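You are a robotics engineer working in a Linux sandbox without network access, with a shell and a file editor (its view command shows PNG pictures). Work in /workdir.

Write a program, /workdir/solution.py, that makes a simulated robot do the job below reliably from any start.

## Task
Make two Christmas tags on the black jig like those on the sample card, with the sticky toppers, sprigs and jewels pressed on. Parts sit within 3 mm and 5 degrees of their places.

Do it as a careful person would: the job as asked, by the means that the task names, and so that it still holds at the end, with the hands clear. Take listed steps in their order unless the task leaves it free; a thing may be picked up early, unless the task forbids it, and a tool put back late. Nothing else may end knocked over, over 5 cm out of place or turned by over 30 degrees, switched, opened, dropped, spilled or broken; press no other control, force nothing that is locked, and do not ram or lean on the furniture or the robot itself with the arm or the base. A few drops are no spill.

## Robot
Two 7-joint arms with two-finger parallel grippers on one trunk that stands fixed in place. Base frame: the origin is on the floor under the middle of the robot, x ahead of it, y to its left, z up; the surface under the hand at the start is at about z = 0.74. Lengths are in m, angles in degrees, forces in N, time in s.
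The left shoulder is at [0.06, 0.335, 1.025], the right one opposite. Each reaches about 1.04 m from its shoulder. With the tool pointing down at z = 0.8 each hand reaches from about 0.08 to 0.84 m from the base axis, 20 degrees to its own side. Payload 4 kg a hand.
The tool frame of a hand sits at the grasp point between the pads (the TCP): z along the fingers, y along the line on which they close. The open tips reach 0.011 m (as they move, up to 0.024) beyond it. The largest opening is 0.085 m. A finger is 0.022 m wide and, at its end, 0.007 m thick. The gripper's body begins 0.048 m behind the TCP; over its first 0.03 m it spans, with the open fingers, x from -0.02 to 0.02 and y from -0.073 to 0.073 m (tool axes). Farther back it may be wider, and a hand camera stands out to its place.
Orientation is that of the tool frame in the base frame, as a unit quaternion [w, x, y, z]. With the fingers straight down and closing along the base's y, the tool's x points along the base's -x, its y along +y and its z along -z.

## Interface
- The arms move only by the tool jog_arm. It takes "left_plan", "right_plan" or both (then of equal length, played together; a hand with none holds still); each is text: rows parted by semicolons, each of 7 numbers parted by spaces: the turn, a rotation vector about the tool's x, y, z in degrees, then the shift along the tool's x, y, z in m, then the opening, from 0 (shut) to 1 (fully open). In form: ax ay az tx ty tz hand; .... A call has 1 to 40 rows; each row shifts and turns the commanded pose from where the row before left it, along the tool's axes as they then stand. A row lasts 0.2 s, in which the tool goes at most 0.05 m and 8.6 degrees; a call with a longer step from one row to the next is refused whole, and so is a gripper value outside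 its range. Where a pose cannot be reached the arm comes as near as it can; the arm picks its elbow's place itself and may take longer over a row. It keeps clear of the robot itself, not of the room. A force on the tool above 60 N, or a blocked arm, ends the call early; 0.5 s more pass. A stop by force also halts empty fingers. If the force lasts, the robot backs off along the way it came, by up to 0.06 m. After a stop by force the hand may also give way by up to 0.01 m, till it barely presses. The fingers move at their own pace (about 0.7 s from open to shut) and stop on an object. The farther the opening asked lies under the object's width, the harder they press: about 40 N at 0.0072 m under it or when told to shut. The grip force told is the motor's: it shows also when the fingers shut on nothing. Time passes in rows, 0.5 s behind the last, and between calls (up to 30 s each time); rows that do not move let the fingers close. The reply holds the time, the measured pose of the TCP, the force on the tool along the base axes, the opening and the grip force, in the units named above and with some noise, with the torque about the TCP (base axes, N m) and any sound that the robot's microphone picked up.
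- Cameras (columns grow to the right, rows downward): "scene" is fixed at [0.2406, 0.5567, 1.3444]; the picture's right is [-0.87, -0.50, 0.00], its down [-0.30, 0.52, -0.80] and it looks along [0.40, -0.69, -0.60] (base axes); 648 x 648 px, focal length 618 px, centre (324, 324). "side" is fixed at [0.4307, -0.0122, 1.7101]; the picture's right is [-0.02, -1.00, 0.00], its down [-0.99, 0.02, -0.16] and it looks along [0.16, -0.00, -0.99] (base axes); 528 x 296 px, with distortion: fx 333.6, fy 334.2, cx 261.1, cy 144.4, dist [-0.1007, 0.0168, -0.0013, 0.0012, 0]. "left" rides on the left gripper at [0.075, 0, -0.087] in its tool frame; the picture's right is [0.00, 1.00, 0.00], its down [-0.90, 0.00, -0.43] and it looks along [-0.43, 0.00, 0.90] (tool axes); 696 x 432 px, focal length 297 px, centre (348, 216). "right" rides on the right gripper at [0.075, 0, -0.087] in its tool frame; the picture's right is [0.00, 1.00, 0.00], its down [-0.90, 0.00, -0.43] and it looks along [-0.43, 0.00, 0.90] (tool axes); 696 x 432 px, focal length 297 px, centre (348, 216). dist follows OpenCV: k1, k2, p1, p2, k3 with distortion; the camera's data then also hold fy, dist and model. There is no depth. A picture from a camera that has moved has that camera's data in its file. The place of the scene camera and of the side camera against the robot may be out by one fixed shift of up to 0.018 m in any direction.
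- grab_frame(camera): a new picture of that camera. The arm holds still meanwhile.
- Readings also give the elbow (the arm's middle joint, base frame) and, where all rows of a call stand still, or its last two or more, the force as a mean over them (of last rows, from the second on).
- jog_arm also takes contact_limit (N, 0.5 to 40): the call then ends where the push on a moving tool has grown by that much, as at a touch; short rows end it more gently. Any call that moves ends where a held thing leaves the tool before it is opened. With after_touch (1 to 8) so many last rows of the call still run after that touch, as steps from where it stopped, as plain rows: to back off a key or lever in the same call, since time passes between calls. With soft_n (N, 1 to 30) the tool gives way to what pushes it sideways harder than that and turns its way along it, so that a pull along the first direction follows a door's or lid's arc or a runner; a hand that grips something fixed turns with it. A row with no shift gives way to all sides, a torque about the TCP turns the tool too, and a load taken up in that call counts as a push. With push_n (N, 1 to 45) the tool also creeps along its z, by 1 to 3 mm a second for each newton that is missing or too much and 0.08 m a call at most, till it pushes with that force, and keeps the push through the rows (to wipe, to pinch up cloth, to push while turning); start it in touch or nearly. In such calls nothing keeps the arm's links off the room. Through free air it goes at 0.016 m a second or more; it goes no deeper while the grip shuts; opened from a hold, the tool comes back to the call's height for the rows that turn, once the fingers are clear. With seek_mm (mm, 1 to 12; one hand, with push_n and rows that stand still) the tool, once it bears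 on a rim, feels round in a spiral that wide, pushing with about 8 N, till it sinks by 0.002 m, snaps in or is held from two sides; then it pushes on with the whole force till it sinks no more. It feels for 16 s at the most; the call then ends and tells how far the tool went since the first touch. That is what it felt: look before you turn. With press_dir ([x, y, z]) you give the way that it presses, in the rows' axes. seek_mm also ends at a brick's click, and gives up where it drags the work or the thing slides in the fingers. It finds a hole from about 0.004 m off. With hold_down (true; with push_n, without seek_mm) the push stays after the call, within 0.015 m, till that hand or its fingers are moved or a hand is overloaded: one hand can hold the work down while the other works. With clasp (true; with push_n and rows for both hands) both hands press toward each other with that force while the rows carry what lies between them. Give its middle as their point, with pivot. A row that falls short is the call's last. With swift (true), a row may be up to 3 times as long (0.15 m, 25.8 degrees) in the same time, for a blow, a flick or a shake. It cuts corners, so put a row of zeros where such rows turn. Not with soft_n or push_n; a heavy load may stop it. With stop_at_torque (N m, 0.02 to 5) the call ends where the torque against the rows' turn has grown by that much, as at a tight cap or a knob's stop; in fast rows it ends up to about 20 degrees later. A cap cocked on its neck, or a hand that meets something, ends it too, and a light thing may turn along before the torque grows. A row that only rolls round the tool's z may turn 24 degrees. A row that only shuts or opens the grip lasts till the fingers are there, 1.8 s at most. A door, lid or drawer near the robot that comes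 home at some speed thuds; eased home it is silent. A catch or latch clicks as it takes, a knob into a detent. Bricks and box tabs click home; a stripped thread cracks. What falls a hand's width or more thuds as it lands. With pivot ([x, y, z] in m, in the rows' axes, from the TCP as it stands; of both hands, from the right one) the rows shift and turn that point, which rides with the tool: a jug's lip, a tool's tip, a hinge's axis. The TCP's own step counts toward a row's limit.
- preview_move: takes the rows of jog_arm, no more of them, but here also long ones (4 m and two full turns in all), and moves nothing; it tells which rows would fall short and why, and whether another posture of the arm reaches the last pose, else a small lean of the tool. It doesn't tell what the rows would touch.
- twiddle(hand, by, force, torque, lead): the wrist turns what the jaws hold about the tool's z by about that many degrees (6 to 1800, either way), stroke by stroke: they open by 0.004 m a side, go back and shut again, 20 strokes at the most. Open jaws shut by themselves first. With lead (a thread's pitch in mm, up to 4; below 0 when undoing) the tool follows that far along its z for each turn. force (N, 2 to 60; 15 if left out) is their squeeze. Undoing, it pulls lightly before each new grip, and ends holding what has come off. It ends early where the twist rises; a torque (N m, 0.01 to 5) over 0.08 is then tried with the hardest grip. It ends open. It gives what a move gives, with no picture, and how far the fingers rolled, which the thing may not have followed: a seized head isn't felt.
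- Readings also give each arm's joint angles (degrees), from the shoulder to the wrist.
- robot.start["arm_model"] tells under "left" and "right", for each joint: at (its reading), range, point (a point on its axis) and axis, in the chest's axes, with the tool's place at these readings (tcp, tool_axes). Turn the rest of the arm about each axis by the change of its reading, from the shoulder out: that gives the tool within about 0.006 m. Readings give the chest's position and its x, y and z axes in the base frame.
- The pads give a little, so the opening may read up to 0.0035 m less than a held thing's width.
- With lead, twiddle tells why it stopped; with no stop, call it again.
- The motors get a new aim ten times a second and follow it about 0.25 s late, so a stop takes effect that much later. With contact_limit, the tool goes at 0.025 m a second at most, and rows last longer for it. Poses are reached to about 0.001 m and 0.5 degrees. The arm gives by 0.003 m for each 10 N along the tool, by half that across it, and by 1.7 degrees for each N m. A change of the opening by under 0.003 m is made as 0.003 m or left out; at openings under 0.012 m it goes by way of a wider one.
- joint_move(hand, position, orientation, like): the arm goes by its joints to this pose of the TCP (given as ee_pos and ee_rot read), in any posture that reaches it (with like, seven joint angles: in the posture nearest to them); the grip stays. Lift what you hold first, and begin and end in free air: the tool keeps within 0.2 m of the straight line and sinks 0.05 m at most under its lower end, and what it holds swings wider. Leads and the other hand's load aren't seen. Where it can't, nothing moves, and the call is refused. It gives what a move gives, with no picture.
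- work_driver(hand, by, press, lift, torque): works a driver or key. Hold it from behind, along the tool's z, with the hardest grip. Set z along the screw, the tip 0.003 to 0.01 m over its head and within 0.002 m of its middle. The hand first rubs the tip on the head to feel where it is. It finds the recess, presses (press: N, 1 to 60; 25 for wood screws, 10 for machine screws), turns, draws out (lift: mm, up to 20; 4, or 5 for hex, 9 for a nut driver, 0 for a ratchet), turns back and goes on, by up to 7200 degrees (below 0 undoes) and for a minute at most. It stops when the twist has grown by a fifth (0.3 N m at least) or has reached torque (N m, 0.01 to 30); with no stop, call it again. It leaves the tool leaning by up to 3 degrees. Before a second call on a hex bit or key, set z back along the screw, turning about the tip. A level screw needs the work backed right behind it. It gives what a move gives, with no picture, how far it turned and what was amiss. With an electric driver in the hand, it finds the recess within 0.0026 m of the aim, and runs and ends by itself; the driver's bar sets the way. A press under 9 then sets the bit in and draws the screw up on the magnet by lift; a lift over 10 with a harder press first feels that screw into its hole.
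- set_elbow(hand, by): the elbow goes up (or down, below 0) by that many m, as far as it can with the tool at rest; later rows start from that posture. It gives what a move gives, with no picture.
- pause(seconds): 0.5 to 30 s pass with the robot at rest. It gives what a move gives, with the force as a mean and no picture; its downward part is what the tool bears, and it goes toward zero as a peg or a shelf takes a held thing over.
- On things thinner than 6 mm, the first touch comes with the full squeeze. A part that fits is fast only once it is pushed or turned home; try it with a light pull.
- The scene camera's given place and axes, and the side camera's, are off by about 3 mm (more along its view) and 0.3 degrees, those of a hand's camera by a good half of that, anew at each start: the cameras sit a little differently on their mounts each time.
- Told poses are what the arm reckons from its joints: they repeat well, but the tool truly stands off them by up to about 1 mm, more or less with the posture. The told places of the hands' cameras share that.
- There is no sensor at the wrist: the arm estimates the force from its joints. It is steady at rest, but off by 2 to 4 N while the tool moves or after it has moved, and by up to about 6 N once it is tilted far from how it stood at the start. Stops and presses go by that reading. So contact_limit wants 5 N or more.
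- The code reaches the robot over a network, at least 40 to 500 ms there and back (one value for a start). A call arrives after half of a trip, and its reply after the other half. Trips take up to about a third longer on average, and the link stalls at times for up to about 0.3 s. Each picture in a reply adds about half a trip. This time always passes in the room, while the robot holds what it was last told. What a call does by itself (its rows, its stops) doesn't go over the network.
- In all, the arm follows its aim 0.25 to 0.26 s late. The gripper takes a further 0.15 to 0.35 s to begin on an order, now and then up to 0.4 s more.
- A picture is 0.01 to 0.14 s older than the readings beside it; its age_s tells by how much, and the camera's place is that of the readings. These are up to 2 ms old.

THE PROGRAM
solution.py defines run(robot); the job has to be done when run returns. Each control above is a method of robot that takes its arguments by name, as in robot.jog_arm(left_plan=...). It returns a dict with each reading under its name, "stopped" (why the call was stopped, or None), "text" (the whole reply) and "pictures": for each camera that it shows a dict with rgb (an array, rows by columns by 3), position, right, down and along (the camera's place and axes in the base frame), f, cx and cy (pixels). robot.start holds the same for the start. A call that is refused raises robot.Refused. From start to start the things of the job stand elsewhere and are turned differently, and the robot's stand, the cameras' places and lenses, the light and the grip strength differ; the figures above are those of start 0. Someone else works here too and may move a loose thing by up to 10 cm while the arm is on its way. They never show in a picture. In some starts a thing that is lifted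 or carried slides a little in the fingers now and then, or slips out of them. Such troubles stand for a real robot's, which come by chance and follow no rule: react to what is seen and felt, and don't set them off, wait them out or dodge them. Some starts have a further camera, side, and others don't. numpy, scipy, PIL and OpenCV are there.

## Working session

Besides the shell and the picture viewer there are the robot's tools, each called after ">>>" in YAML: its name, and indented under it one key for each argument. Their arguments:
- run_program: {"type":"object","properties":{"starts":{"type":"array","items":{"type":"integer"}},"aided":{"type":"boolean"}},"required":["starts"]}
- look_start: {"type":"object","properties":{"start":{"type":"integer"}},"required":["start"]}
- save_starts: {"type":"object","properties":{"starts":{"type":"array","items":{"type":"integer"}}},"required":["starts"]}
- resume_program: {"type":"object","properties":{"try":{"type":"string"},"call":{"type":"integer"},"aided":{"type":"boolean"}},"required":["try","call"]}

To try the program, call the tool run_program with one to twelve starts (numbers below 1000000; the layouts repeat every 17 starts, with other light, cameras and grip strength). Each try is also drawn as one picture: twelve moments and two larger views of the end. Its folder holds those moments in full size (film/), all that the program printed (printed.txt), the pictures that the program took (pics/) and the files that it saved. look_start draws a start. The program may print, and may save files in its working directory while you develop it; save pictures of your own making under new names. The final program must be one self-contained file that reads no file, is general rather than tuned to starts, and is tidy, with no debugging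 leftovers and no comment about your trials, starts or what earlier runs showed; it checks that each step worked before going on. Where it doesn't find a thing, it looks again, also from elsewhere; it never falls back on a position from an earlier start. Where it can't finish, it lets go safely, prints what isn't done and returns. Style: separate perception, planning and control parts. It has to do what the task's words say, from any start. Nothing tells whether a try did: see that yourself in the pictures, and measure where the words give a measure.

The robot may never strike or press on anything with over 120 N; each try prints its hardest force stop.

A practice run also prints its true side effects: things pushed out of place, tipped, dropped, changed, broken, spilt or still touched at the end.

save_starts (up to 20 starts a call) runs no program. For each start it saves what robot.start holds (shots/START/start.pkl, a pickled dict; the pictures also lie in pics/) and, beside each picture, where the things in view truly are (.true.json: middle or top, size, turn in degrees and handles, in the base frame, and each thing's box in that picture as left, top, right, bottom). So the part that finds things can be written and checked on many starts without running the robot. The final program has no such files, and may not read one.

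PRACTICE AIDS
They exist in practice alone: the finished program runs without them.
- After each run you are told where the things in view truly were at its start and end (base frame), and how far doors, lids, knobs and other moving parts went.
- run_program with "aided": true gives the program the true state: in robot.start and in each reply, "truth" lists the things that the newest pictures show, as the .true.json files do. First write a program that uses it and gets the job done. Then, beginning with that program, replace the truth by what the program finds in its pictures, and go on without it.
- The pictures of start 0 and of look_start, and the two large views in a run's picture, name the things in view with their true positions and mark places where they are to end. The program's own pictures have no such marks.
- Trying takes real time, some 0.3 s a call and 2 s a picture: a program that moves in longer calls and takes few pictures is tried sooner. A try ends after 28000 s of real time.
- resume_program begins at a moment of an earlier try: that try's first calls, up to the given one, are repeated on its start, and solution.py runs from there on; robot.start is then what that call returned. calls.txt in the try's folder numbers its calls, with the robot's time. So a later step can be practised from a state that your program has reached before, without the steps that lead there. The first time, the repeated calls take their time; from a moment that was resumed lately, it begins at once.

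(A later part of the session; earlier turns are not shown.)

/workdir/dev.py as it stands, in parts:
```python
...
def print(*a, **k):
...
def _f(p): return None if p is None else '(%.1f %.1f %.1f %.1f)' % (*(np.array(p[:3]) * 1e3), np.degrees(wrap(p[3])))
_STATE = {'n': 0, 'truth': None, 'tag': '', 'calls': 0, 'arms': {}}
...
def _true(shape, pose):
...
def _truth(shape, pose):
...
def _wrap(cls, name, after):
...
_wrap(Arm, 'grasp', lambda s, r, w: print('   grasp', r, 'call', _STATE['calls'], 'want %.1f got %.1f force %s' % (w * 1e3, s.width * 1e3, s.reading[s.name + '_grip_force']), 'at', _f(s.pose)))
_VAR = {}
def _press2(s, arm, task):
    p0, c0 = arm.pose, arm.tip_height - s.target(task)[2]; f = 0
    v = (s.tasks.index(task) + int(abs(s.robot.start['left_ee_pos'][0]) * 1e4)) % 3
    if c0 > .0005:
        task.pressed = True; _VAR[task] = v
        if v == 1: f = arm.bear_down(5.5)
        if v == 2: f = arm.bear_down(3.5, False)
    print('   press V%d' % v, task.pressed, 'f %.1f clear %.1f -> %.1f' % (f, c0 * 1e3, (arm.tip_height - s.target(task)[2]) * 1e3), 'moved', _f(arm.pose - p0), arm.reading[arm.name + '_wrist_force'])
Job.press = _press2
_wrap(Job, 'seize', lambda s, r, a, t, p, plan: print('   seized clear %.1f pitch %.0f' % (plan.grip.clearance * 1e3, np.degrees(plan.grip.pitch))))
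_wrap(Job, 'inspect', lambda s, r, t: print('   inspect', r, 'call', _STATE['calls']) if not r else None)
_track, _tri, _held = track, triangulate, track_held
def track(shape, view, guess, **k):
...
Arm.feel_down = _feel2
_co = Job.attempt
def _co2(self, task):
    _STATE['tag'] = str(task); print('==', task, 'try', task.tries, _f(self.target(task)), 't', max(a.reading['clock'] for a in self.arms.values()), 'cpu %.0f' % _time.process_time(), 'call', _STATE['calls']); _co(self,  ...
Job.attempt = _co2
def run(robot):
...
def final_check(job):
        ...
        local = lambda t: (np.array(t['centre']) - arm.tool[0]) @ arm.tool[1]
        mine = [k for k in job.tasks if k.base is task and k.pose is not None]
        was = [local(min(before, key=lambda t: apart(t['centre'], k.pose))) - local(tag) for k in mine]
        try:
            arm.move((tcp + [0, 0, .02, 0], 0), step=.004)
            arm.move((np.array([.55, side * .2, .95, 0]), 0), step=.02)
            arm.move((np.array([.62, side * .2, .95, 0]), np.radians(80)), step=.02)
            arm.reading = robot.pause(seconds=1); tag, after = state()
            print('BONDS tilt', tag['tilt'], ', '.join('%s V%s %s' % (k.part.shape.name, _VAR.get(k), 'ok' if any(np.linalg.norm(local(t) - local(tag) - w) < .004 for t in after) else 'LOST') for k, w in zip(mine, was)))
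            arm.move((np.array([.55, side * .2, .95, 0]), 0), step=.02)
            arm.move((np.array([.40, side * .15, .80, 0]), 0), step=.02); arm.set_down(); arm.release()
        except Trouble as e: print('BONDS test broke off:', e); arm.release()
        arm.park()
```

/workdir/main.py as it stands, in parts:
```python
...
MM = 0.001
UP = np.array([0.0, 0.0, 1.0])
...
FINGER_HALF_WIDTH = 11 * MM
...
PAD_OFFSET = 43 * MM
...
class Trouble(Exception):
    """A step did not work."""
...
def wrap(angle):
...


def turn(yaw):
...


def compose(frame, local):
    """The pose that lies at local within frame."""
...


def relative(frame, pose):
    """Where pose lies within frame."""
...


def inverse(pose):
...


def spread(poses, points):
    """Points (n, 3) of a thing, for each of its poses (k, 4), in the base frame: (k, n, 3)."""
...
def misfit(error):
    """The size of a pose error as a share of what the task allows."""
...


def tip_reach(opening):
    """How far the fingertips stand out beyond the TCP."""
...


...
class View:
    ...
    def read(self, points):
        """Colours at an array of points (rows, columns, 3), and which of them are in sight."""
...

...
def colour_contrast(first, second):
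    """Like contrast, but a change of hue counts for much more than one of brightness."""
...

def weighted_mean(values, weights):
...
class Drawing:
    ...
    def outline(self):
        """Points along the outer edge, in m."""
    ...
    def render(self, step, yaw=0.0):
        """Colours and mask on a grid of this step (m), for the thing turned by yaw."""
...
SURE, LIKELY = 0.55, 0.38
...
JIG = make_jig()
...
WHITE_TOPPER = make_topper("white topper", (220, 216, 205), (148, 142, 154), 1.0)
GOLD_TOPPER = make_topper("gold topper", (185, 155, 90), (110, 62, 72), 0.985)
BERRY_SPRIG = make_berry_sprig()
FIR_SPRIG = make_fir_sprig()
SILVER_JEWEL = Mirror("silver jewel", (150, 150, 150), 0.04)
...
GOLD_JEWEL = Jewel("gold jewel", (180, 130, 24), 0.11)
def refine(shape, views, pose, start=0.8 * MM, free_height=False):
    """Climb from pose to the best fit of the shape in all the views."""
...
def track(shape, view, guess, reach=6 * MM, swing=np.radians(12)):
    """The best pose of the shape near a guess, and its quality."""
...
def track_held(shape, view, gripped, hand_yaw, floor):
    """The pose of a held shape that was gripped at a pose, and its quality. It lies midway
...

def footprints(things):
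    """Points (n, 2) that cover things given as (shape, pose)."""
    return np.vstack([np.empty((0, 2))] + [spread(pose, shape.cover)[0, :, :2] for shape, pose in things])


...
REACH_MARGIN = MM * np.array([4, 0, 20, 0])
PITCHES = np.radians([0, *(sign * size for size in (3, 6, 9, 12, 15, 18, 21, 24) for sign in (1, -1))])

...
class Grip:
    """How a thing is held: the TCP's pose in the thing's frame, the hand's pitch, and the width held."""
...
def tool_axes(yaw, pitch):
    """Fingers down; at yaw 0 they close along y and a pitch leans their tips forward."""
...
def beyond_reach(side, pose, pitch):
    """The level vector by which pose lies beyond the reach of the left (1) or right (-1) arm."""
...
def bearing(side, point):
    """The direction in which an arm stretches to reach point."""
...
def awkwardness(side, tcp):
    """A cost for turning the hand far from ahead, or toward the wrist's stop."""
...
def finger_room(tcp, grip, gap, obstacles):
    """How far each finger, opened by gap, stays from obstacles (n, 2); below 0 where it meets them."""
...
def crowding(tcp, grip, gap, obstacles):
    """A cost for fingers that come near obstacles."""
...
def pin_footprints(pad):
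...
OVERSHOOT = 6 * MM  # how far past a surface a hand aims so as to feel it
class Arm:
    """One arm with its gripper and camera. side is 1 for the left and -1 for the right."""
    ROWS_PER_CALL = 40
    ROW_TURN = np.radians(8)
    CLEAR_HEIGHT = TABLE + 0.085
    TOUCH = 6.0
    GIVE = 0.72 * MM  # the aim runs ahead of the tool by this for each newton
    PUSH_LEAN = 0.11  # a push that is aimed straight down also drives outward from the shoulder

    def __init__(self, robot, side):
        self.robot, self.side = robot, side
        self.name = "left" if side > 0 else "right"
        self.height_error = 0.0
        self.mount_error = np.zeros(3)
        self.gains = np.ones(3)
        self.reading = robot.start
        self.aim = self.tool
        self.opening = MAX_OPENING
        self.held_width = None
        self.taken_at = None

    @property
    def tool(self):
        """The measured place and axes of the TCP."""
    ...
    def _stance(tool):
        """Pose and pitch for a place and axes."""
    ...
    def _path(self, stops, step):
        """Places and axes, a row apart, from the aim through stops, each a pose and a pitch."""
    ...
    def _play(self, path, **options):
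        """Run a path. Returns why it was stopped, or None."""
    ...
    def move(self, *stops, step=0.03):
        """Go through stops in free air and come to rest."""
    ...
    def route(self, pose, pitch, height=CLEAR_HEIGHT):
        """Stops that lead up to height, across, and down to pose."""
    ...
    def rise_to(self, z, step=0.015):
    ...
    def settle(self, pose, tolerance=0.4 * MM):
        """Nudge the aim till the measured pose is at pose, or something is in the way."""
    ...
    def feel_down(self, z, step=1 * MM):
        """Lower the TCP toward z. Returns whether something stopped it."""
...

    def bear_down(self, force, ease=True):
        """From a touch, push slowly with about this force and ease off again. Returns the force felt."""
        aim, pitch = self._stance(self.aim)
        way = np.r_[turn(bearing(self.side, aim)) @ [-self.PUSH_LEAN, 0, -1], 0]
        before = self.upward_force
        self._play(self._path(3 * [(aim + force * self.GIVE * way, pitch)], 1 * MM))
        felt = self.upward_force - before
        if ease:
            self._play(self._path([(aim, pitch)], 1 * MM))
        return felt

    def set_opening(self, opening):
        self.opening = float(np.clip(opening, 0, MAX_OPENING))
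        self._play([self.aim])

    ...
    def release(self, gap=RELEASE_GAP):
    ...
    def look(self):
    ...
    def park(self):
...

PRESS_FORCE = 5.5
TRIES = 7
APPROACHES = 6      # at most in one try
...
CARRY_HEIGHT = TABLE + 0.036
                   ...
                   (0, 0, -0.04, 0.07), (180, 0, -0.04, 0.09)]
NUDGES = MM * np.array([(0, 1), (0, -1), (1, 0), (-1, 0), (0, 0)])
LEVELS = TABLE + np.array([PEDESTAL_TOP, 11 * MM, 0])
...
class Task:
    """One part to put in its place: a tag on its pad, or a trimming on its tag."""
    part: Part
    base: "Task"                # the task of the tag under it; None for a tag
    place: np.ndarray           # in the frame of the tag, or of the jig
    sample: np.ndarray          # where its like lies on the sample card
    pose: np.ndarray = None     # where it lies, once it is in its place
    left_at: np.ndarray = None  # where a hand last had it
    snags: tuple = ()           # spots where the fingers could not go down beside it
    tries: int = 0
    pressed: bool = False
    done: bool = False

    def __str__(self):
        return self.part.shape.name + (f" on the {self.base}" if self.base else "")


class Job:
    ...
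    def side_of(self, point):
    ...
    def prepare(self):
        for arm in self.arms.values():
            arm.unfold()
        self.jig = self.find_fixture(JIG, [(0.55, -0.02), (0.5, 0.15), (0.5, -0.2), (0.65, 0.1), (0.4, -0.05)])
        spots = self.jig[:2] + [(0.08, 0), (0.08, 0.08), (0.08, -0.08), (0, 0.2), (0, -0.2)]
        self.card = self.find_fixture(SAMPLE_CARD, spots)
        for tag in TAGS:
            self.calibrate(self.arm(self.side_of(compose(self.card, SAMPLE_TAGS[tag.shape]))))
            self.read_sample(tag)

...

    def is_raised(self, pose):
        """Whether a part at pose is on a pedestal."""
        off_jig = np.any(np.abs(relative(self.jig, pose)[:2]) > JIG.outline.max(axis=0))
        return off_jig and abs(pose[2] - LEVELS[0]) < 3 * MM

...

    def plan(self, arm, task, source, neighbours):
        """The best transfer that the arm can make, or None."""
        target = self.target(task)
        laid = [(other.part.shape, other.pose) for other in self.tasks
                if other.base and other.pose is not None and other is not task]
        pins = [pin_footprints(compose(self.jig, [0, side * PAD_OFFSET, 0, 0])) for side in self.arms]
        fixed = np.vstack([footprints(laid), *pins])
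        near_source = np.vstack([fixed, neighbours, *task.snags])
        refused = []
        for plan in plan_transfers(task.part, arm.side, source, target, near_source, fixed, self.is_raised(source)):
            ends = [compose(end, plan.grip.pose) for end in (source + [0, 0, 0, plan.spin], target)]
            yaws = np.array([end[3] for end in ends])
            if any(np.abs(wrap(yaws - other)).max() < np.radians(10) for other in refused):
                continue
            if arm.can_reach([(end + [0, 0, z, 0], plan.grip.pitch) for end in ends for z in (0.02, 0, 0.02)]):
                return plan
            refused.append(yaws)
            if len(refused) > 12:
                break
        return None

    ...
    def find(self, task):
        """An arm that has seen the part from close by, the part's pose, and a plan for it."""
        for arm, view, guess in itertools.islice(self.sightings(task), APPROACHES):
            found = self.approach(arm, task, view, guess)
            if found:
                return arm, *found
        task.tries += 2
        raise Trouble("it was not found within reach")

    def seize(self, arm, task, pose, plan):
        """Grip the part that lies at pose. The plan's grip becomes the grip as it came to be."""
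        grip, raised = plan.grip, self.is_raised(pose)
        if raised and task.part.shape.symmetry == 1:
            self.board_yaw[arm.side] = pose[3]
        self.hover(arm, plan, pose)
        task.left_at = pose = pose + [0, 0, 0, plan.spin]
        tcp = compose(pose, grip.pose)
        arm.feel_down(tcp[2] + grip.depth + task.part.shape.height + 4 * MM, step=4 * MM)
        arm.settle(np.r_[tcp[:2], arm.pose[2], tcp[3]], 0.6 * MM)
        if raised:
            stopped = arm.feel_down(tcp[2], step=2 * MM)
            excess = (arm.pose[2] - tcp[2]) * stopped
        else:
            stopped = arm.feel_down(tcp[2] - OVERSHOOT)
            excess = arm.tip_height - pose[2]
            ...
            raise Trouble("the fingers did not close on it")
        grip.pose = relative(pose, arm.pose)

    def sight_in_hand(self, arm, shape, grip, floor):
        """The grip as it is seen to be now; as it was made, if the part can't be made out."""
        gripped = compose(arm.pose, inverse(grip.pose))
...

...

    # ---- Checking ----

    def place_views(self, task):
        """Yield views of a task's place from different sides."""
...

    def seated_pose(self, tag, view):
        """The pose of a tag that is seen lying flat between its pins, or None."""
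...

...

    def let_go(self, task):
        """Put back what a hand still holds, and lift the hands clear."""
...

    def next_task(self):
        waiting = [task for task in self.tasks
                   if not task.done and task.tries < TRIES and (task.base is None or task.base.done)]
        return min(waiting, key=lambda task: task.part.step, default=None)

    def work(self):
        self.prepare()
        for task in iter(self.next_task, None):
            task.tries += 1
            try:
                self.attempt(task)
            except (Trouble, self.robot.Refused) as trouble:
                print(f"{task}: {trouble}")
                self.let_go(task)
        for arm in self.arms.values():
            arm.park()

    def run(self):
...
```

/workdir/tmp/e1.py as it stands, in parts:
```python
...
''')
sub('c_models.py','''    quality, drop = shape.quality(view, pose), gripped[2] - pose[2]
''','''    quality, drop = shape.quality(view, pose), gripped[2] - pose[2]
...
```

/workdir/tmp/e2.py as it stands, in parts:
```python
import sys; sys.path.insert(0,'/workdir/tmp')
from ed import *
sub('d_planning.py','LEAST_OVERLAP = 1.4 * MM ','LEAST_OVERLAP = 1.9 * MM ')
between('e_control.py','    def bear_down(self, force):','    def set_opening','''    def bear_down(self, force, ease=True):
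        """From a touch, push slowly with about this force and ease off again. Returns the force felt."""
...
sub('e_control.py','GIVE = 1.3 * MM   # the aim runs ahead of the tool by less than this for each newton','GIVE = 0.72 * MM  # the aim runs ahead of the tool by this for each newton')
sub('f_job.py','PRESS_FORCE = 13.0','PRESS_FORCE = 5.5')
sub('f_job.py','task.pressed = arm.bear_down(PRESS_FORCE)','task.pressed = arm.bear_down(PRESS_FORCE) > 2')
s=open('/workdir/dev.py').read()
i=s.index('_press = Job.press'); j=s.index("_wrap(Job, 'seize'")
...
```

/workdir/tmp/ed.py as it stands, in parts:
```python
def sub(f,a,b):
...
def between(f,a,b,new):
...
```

```bash
cd /workdir; cat > tmp/e3.py <<'EOF'
import sys; sys.path.insert(0,'/workdir/tmp')
from ed import *
# ---- control
between('e_control.py','    def bear_down(self, force, ease=True):','    def set_opening','''    def glide(self, *shifts):
        """Shift the aim slowly by each of these in turn, whatever the hand feels."""
        aim, pitch = self._stance(self.aim)
        path = self._path([(aim + shift, pitch) for shift in np.cumsum(shifts, axis=0)], 1.5 * MM)
        self._play(path + path[-1:])

    def bear_down(self, z, force):
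        """Lower the TCP to z, where it meets a thing, and stay pushing on that with about this force."""
        way = np.r_[turn(bearing(self.side, self.pose)) @ [-self.PUSH_LEAN, 0, -1], 0]
        unloaded, missing, gap = self.upward_force, force, self.pose[2] - z
        for _ in range(3):
            self.glide([0, 0, -gap, 0], missing * self.GIVE * way)
            self.strain = self.strain + missing * self.GIVE * way
            missing, gap = force - (self.upward_force - unloaded), 0
            if missing < force / 4:
                return
        self.ease_off(0.01)
        raise Trouble("nothing was felt under the fingers")

    def rock(self, angle, edge):
        """Pitch the hand about the line across its fingertips that lies edge from their middle."""
        aim, pitch = self._stance(self.aim)
        pivot = np.array([np.sign(angle) * edge, 0, tip_reach(self.width)])
        stops = [(aim + np.r_[(self.aim[1] - tool_axes(aim[3], other)) @ pivot, 0], other)
                 for other in np.linspace(pitch, pitch + angle, 6)[1:]]
        if not beyond_reach(self.side, *stops[-1]).any():
            self._play(self._path(stops, 3 * MM))

    def ease_off(self, height):
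        """Take back the push and rise by height."""
        strain, self.strain = self.strain, np.zeros(4)
        self.glide(-strain, [0, 0, height, 0])

    def wiggle(self, angle=np.radians(5)):
        """Turn the hand to and fro, which loosens a held thing that is stuck down."""
        aim, pitch = self._stance(self.aim)
        self._play(self._path([(aim + [0, 0, 0.5 * MM, yaw], pitch) for yaw in (angle, angle, -angle, -angle, 0)], 2 * MM))

''')
sub('e_control.py','PUSH_LEAN = 0.11 ','PUSH_LEAN = 0.28 ')
sub('e_control.py','''        self.taken_at = None

''','''        self.taken_at = None
        self.strain = np.zeros(4)

''')
# ---- perception
sub('c_models.py','def footprints(things):','''def share_followed(shape, pose, before, after):
    """How much of the hand's shift between two views a thing at pose has gone along with: 0 to 1."""
    step, shares = 0.5 * MM, np.linspace(-0.25, 1.25, 13)
    mask = ndimage.binary_dilation(np.pad(shape.drawing.render(step)[1], 4), iterations=4)
    cells = np.argwhere(mask) - len(mask) // 2
    points = spread(pose, np.c_[cells * step, np.full(len(cells), 0.7 * shape.height)])
    old, old_seen = before.read(points)
    new, new_seen = after.read(points + shares[:, None, None] * (after.origin - before.origin))
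    seen = old_seen & new_seen.all(axis=0)
    return shares[np.argmin(weighted_mean(colour_contrast(old, new), seen))]


def footprints(things):''')
# ---- planning
sub('d_planning.py','PITCHES = ','CROWN_OPENING = 9 * MM     # of the fingers that press on the slopes of a jewel\nPITCHES = ')
open('/workdir/src/d_planning.py','a').write('''def make_touch(shape, yaw, shift, pitch):
    """How the fingertips bear on a laid part: shut on a flat top, or astride a jewel's crown,
    which does not cling to them as a flat top may."""
    if isinstance(shape, Jewel):
        opening, edge = CROWN_OPENING, -shift
        height = np.interp(opening / 2, *shape.profile[:0:-1].T)
    else:
        opening, edge, height = 0, np.sign(pitch) * FINGER_HALF_WIDTH, shape.height
    tcp = height * UP - tool_axes(yaw, pitch) @ [edge, 0, tip_reach(opening)]
    return Grip(np.r_[tcp, yaw], pitch, opening)


def plan_press(shape, side, pose, obstacles):
    """The best way for an arm to press on a part that lies at pose among obstacles, or None."""
    obstacles = obstacles[np.linalg.norm(obstacles - pose[:2], axis=1) < 0.04]
    options = []
    for yaw, shift in itertools.product(np.radians(range(0, 360, 15)), MM * np.array([0, -2.5, 2.5, -5, 5])):
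        touches = (make_touch(shape, yaw, shift, pitch) for pitch in PITCHES)
        touch = next((touch for touch in touches
                      if not beyond_reach(side, compose(pose, touch.pose) + REACH_MARGIN, touch.pitch).any()), None)
        if touch:
            tcp = compose(pose, touch.pose)
            overhang = max(2 * FINGER_HALF_WIDTH + 8 * MM - np.ptp(shape.outline @ turn(yaw)[:2, 0]), 0)
            options.append((30 * abs(touch.pitch) + (0.5 * abs(shift) + overhang) / MM + awkwardness(side, tcp)
                            + crowding(tcp, touch, 0, obstacles), touch))
    return min(options, key=lambda option: option[0], default=(0, None))[1]


''')
# ---- job
sub('f_job.py','PRESS_FORCE = 5.5\n','''PRESS_FORCE = 7.0
ROCKS = np.radians([0, 15, -15, 24, -24, 15, -15, 24, -24])  # to peel the fingers off a part that clings
''')
sub('f_job.py','''    pressed: bool = False
    done: bool = False
''','''    laid: bool = False
    pressed: bool = False

    @property
    def done(self):
        return self.laid and (self.base is None or self.pressed)
''')
sub('f_job.py','abs(pose[2] - LEVELS[0]) < 3 * MM','pose[2] > LEVELS[:2].mean()')
sub('f_job.py','''    def is_raised(self, pose):
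        """Whether a part at pose is on a pedestal."""
        off_jig = np.any(np.abs(relative(self.jig, pose)[:2]) > JIG.outline.max(axis=0))
        return off_jig and pose''','''    def is_on_jig(self, pose):
        return np.all(np.abs(relative(self.jig, pose)[:2]) < JIG.outline.max(axis=0))

    def is_raised(self, pose):
        """Whether a part at pose is on a pedestal."""
        return not self.is_on_jig(pose) and pose''')
between('f_job.py','    def plan(self, arm, task, source, neighbours):','        near_source = ','''    def obstacles(self, task):
        """Points that cover the jig's pins and the other trimmings that are in their places."""
        laid = [(other.part.shape, other.pose) for other in self.tasks
                if other.base and other.pose is not None and other is not task]
        pins = [pin_footprints(compose(self.jig, [0, side * PAD_OFFSET, 0, 0])) for side in self.arms]
        return np.vstack([footprints(laid), *pins])

    def plan(self, arm, task, source, neighbours):
        """The best transfer that the arm can make, or None."""
        target, fixed = self.target(task), self.obstacles(task)
''')
sub('f_job.py','''        grip.pose = relative(pose, arm.pose)
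''','''        grip.pose = relative(pose, arm.pose)
        if task.base and self.is_on_jig(pose):
            arm.wiggle()
''')
between('f_job.py','    def sight_in_hand(','    # ---- Checking ----','''    def sight_in_hand(self, arm, task, grip):
        """The grip as it is seen to be now; as it was made, if the part can't be made out.
        Notes where the tag under the part lies."""
        view, gripped = arm.look(), compose(arm.pose, inverse(grip.pose))
        if task.base:
            self.sight_tag(task.base, view)
        floor = min(self.target(task)[2], gripped[2])
        pose, quality = track_held(task.part.shape.in_hand, view, gripped, arm.pose[3], floor)
        return Grip(relative(pose, arm.pose), grip.pitch, grip.width) if quality > LIKELY else grip

    def lay(self, arm, task, plan):
        """Carry the held part to its place, line it up by sight and lower it till it touches."""
        stand_off = plan.grip.depth if task.base else 0  # beside a pad there is room for the fingertips
        above = compose(compose(self.target(task), plan.offset), plan.grip.pose) + [0, 0, stand_off + 11 * MM, 0]
        carry = CARRY_HEIGHT + plan.grip.depth + plan.grip.pose[2]
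        arm.move(*arm.route(above, plan.grip.pitch, carry), step=0.02)
        grip = self.sight_in_hand(arm, task, plan.grip)
        for nudge in NUDGES:
            offset = plan.offset + np.r_[turn(grip.pose[3]) @ [*nudge, 0], 0]
            tcp = compose(compose(self.target(task), offset), grip.pose) + [0, 0, stand_off, 0]
            arm.settle(tcp + [0, 0, 8.5 * MM, 0])
            if task.base and not arm.feel_down(tcp[2] + 3 * MM, step=2 * MM):
                arm.settle(np.r_[tcp[:2], arm.pose[2], tcp[3]])
            arm.feel_down(tcp[2] - OVERSHOOT)
            grip = self.sight_in_hand(arm, task, plan.grip)
            error = relative(compose(self.target(task), offset), compose(arm.pose, inverse(grip.pose)))
            if error[2] < stand_off + 2 * MM:
                if task.base and misfit(error) > 0.6:
                    tcp = compose(compose(self.target(task), offset), grip.pose)
                    arm.settle(np.r_[tcp[:2], arm.pose[2], tcp[3]])
                return
            arm.rise_to(tcp[2] + 8.5 * MM)
        raise Trouble("it would not go down in its place")

    def put_on(self, task):
        arm, pose, plan = self.find(task)
        for other in self.tasks:
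            if other.base is (task.base or task):
                other.pressed = False  # the fingers may knock it loose
        self.seize(arm, task, pose, plan)
        self.lay(arm, task, plan)
        arm.release()
        task.left_at = arm.pose

    def press_on(self, task):
        """Press a laid trimming onto its tag from above, and see to it that it stays behind."""
        shape, arm = task.part.shape, self.arm(self.side_of(task.base.pose))
        touch = plan_press(shape, arm.side, task.pose, self.obstacles(task))
        if touch is None:
            raise Trouble("it is out of reach")
        overview = compose(task.pose, touch.pose) + [0, 0, 0.035, 0]
        arm.rise_to(overview[2])
        arm.opening = touch.width
        arm.move(*arm.route(overview, touch.pitch, overview[2]))
        pose, quality = track(shape, arm.look(), task.pose)
        if quality < LIKELY:
            raise Trouble("it is not seen where it was laid")
        tcp = compose(pose, touch.pose)
        for angle in ROCKS:
            arm.move((tcp + [0, 0, 4 * MM, 0], touch.pitch), step=0.01)
            arm.settle(tcp + [0, 0, 2 * MM, 0], 0.5 * MM)
            arm.bear_down(tcp[2], PRESS_FORCE + 8 * abs(angle))
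            if angle:
                arm.rock(angle, min(shape.radius / 2, FINGER_HALF_WIDTH))
            loaded = arm.look()
            arm.ease_off(4.5 * MM)
            if share_followed(shape, pose, loaded, arm.look()) < 0.4:
                arm.move((overview, touch.pitch), step=0.01)
                if track(shape, arm.look(), pose)[1] > LIKELY:
                    return
        raise Trouble("it clings to the fingers")

''')
between('f_job.py','    def seated_pose(self, tag, view):','    def let_go(self, task):','''    def sight_tag(self, tag, view):
        """Whether a tag is seen lying flat between its pins. If so, notes where it lies."""
        shape, target = tag.part.shape, self.target(tag)
        pose, quality = track(shape, view, target, reach=3 * MM, swing=np.radians(3))
        free = refine(shape, [view], pose, 0.4 * MM, free_height=True)
        seated = quality > SURE and free[2] < target[2] + 1.9 * MM and misfit(relative(target, pose)) < 0.7
        if seated:
            tag.pose = pose
        return seated

    def inspect(self, task):
        """Look whether the part and its tag are in their places, and note it."""
        tag, errors, tag_seen = task.base or task, [], False
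        for view in self.place_views(task):
            if not self.sight_tag(tag, view):
                continue
            tag_seen = True
            if task is tag:
                break
            pose, quality = track(task.part.shape, view, self.target(task))
            if quality > SURE:
                errors.append(relative(self.target(task), pose))
                if len(errors) > 1 or misfit(errors[0]) < 0.5:
                    break
        tag.laid = tag_seen
        if not tag_seen:
            tag.pose = None
        elif task.base:
            error = np.mean(errors, axis=0) if errors else None
            task.laid = bool(errors) and misfit(error) < (0.7 if task.tries < 3 and not task.laid else 0.85)
            task.pose = compose(self.target(task), error) if task.laid else None
        return tag.laid and task.laid

    # ---- The whole ----

    def advance(self, task):
        """Take a task one step on, and check that step: lay the part, or else press it on."""
        if task.tries and self.inspect(task) and task.done:
            return
        if task.base and not task.base.laid:
            raise Trouble("its tag is not on the pins")
        if task.laid:
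            self.press_on(task)
            task.pressed = True
        else:
            self.put_on(task)
        if not self.inspect(task):
            raise Trouble("it is not in its place")

''')
between('f_job.py','    def next_task(self):','        for arm in self.arms.values():\n            arm.park()','''    def next_task(self):
        """Lay the parts in the leaflet's order, then press them on, tag by tag and the jewels first."""
        waiting = [task for task in self.tasks
                   if not task.done and task.failures < TRIES and (task.base is None or task.base.laid)]
        to_lay = sorted((task for task in waiting if not task.laid), key=lambda task: task.part.step)
        return next(iter(to_lay + waiting[::-1]), None)

    def work(self):
        self.prepare()
        for task in iter(self.next_task, None):
            try:
                self.advance(task)
            except (Trouble, self.robot.Refused) as trouble:
                print(f"{task}: {trouble}")
                task.failures += 1
                self.let_go(task)
''')
s=open('/workdir/src/f_job.py').read()
s=s.replace('task.tries += 2','task.failures += 2').replace('task.tries','task.failures').replace('    tries: int = 0','    failures: int = 0')
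s=s.replace('NUDGES = MM * np.array([(0, 1), (0, -1), (1, 0), (-1, 0), (0, 0)])','NUDGES = MM * np.array([(0, 0), (0, 1), (0, -1), (1, 0), (-1, 0), (0, 0), (0, 1.5), (0, -1.5)])')
open('/workdir/src/f_job.py','w').write(s)
# ---- dev
s=open('/workdir/dev.py').read()
i=s.index('_VAR = {}'); j=s.index("_wrap(Job, 'seize'")
s=s[:i]+'''_VAR = {}
_bd = Arm.bear_down
def _bd2(self, z, force):
    f0, c0 = np.array(self.reading[self.name + '_wrist_force']), _STATE['calls']; _bd(self, z, force)
    print('   press F', (np.array(self.reading[self.name + '_wrist_force']) - f0).round(1), 'calls', _STATE['calls'] - c0, 'dz %.1f' % ((self.pose[2] - z) * 1e3), _f(self.pose), 'pitch %.0f w %.1f' % (np.degrees(self.pitch), self.width * 1e3), 'call', _STATE['calls'])
Arm.bear_down = _bd2
_sf = share_followed
def share_followed(shape, pose, a, b):
    r = _sf(shape, pose, a, b); t = _true(shape, pose)
    stuck = t and (t['foot_top_z'][0] > .7595 or t['tilt'] > 2)
    print(('%s CLING' % shape.name if r >= .4 or stuck else '   ') + ' followed v%d %.2f' % (_STATE['n'], r), _truth(shape, pose))
    return r
'''+s[j:]
s=s.replace("_co = Job.attempt","_co = Job.advance").replace("Job.attempt = _co2","Job.advance = _co2").replace("'try', task.tries,","'PRESS' if task.laid else 'LAY', task.failures,")
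s=s.replace("'%s V%s %s' % (k.part.shape.name, _VAR.get(k), 'ok'","'%s %s' % (k.part.shape.name[:6], 'ok'")
open('/workdir/dev.py','w').write(s)
EOF
./py tmp/e3.py; ./build.sh dev.py; cat > tmp/r2.py <<'EOF'
from main import *
import time
S={GOLD_TOPPER:[(-4.2,.3,-1.2)],GOLD_JEWEL:[(31.2,14.1,0),(-29,-17.2,0),(-40.9,6.1,0)]},{WHITE_TOPPER:[(-4.2,0,0)],BERRY_SPRIG:[(-40.8,8.3,0)],FIR_SPRIG:[(30.7,3.2,8.2)],SILVER_JEWEL:[(-30.8,-18,0)]}
for jig in ((.525,.025),(.675,-.075)):
  for side,d in zip((-1,1),S):
    tag=np.array([jig[0],jig[1]+side*.043,.758,0])
    things=[(k,compose(tag,[x*MM,y*MM,0,np.radians(a)])) for k,v in d.items() for x,y,a in v]
    for k,p in things:
        ob=np.vstack([footprints([t for t in things if t[1] is not p]),pin_footprints(tag)]); t0=time.time()
        t=plan_press(k,side,p,ob); tcp=compose(p,t.pose)
        print(jig,k.name,(t.pose[:3]*1e3).round(1),'yaw %.0f pitch %.0f'%(np.degrees(wrap(t.pose[3])),np.degrees(t.pitch)),'room',(finger_room(tcp,t,0,ob)*1e3).round(1),'%.2fs'%(time.time()-t0))
EOF
./py tmp/r2.py
```

```text
(0.525, 0.025) gold topper [ 0.   0.  29.4] yaw 0 pitch 0 room [16.5 11.1] 0.01s
(0.525, 0.025) gold jewel [ 0.   0.  29.5] yaw 15 pitch 0 room [3.6 3. ] 0.01s
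(0.525, 0.025) gold jewel [ 0.   0.  29.5] yaw 30 pitch 0 room [2.6 4.6] 0.01s
(0.525, 0.025) gold jewel [ 0.   0.  29.5] yaw 30 pitch 0 room [4.8 5.8] 0.01s
(0.525, 0.025) white topper [ 0.   0.  29.4] yaw 0 pitch 0 room [15.2 12.8] 0.01s
(0.525, 0.025) berry sprig [ 0.  0. 29.] yaw 90 pitch 0 room [10.4  3.5] 0.01s
(0.525, 0.025) fir sprig [ 0.  0. 29.] yaw 90 pitch 0 room [3.3 3.9] 0.01s
(0.525, 0.025) silver jewel [ 1.2 -2.2 29.5] yaw 120 pitch 0 room [3.6 3.1] 0.01s
(0.675, -0.075) gold topper [ 0.   0.  29.4] yaw 0 pitch 0 room [16.5 11.1] 0.01s
(0.675, -0.075) gold jewel [ 0.   0.  29.5] yaw 15 pitch 0 room [3.6 3. ] 0.01s
(0.675, -0.075) gold jewel [-2.4 -0.6 29.5] yaw 15 pitch 0 room [3.5 5.4] 0.01s
(0.675, -0.075) gold jewel [ 0.   0.  29.5] yaw 15 pitch 0 room [3.2 7.7] 0.01s
(0.675, -0.075) white topper [ 9.7  0.  29.9] yaw 0 pitch 3 room [4.5 7. ] 0.02s
(0.675, -0.075) berry sprig [ 0.  0. 29.] yaw 90 pitch 0 room [10.4  3.5] 0.01s
(0.675, -0.075) fir sprig [-0.  -5.8 30.8] yaw 90 pitch -12 room [3.2 3.9] 0.05s
(0.675, -0.075) silver jewel [ 1.2 -2.2 29.5] yaw 120 pitch 0 room [3.6 3.1] 0.01s
```

```bash
cd /workdir && ls && wc -l src/* dev.py build.sh && cat build.sh && cat src/a_head.py
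```

```text
ba.py
build.sh
dev.py
dv.py
explore_lib.py
main.py
pics
py
runs
shots
solution.py
src
start0
tmp
tools.py
  108 src/a_head.py
  133 src/b_perception.py
  498 src/c_models.py
  215 src/d_planning.py
  254 src/e_control.py
  459 src/f_job.py
  131 dev.py
    4 build.sh
 1802 total
#!/bin/bash
cd /workdir; cat src/[a-h]_*.py > main.py
cp main.py solution.py
if [ -n "$1" ]; then cat "$1" >> solution.py; fi
"""Make two Christmas tags on the jig, like those on the sample card.

The hand cameras find the jig, the sample and the loose parts by matching drawings of them.
The places of the trimmings are read off the sample. The tags go on the jig's pins, then the
sprigs, toppers and jewels are set on them and pressed down, as the leaflet shows.

A pose of a flat thing is [x, y, z of its underside, yaw in radians] in the base frame.
A thing's own x runs toward the tag's hole. Drawings are in mm, all else is in m.
"""
import itertools
from contextlib import suppress
from dataclasses import dataclass

import cv2
import numpy as np
from scipy import ndimage
from scipy.interpolate import CubicSpline
from scipy.spatial import cKDTree
from scipy.spatial.transform import Rotation

MM = 0.001
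UP = np.array([0.0, 0.0, 1.0])

# The arms and grippers.
SHOULDER = np.array([0.06, 0.335, 1.025])
WRIST_TO_TCP = 0.3095
WRIST_REACH = 0.721
ELBOW_OUT = [-45, 28, -62, 98, 25, 75, 125]
SQUEEZE = 4.5 * MM
MAX_OPENING = 85 * MM
FINGER_HALF_WIDTH = 11 * MM
FINGER_THICKNESS = 7.5 * MM

# Each hand's heights are shifted so that the table lies at TABLE. The others count from there.
TABLE = 0.74
CARD_TOP = 2 * MM
PAD_TOP = 16 * MM
PEDESTAL_TOP = 22 * MM

# The jig: two pads, each with a pin for the tag's hole and two guide pins (x, y, radius).
PAD_OFFSET = 43 * MM
PAD_PINS = MM * np.array([(45, 0, 2.3), (-47, 32.2, 2.5), (-47, -32.2, 2.5)])

PLACE_TOLERANCE = 3 * MM
TURN_TOLERANCE = np.radians(5)


class Trouble(Exception):
    """A step did not work."""


# --------------------------------------------------------------------------------------
# Geometry
# --------------------------------------------------------------------------------------

def wrap(angle):
    return (angle + np.pi) % (2 * np.pi) - np.pi


def turn(yaw):
    cos, sin = np.cos(yaw), np.sin(yaw)
    return np.array([[cos, -sin, 0], [sin, cos, 0], [0, 0, 1]])


def compose(frame, local):
    """The pose that lies at local within frame."""
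    return np.r_[frame[:3] + turn(frame[3]) @ np.asarray(local[:3], float), wrap(frame[3] + local[3])]


def relative(frame, pose):
    """Where pose lies within frame."""
    return np.r_[turn(-frame[3]) @ (pose[:3] - frame[:3]), wrap(pose[3] - frame[3])]


def inverse(pose):
    return relative(pose, np.zeros(4))


def spread(poses, points):
    """Points (n, 3) of a thing, for each of its poses (k, 4), in the base frame: (k, n, 3)."""
    poses = np.atleast_2d(poses)[:, None, :]
    cos, sin = np.cos(poses[..., 3]), np.sin(poses[..., 3])
    x, y, z = points.T
    return np.stack([poses[..., 0] + cos * x - sin * y, poses[..., 1] + sin * x + cos * y,
                     poses[..., 2] + z], axis=-1)


def apart(first, second):
    """Horizontal distance between two poses or points."""
    return float(np.hypot(first[0] - second[0], first[1] - second[1]))


def misfit(error):
    """The size of a pose error as a share of what the task allows."""
    return max(np.hypot(error[0], error[1]) / PLACE_TOLERANCE, abs(error[3]) / TURN_TOLERANCE)


def tip_reach(opening):
    """How far the fingertips stand out beyond the TCP."""
    return MM * np.interp(opening / MM, [0, 12, 22, 35, 50, 58, 70, 85],
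                          [24.0, 24.2, 23.9, 23.2, 21.0, 19.4, 16.3, 10.7])


def tip_drop(opening, pitch):
    """How far the fingertips' lowest corner lies under the TCP."""
    return tip_reach(opening) * np.cos(pitch) + FINGER_HALF_WIDTH * abs(np.sin(pitch))
```

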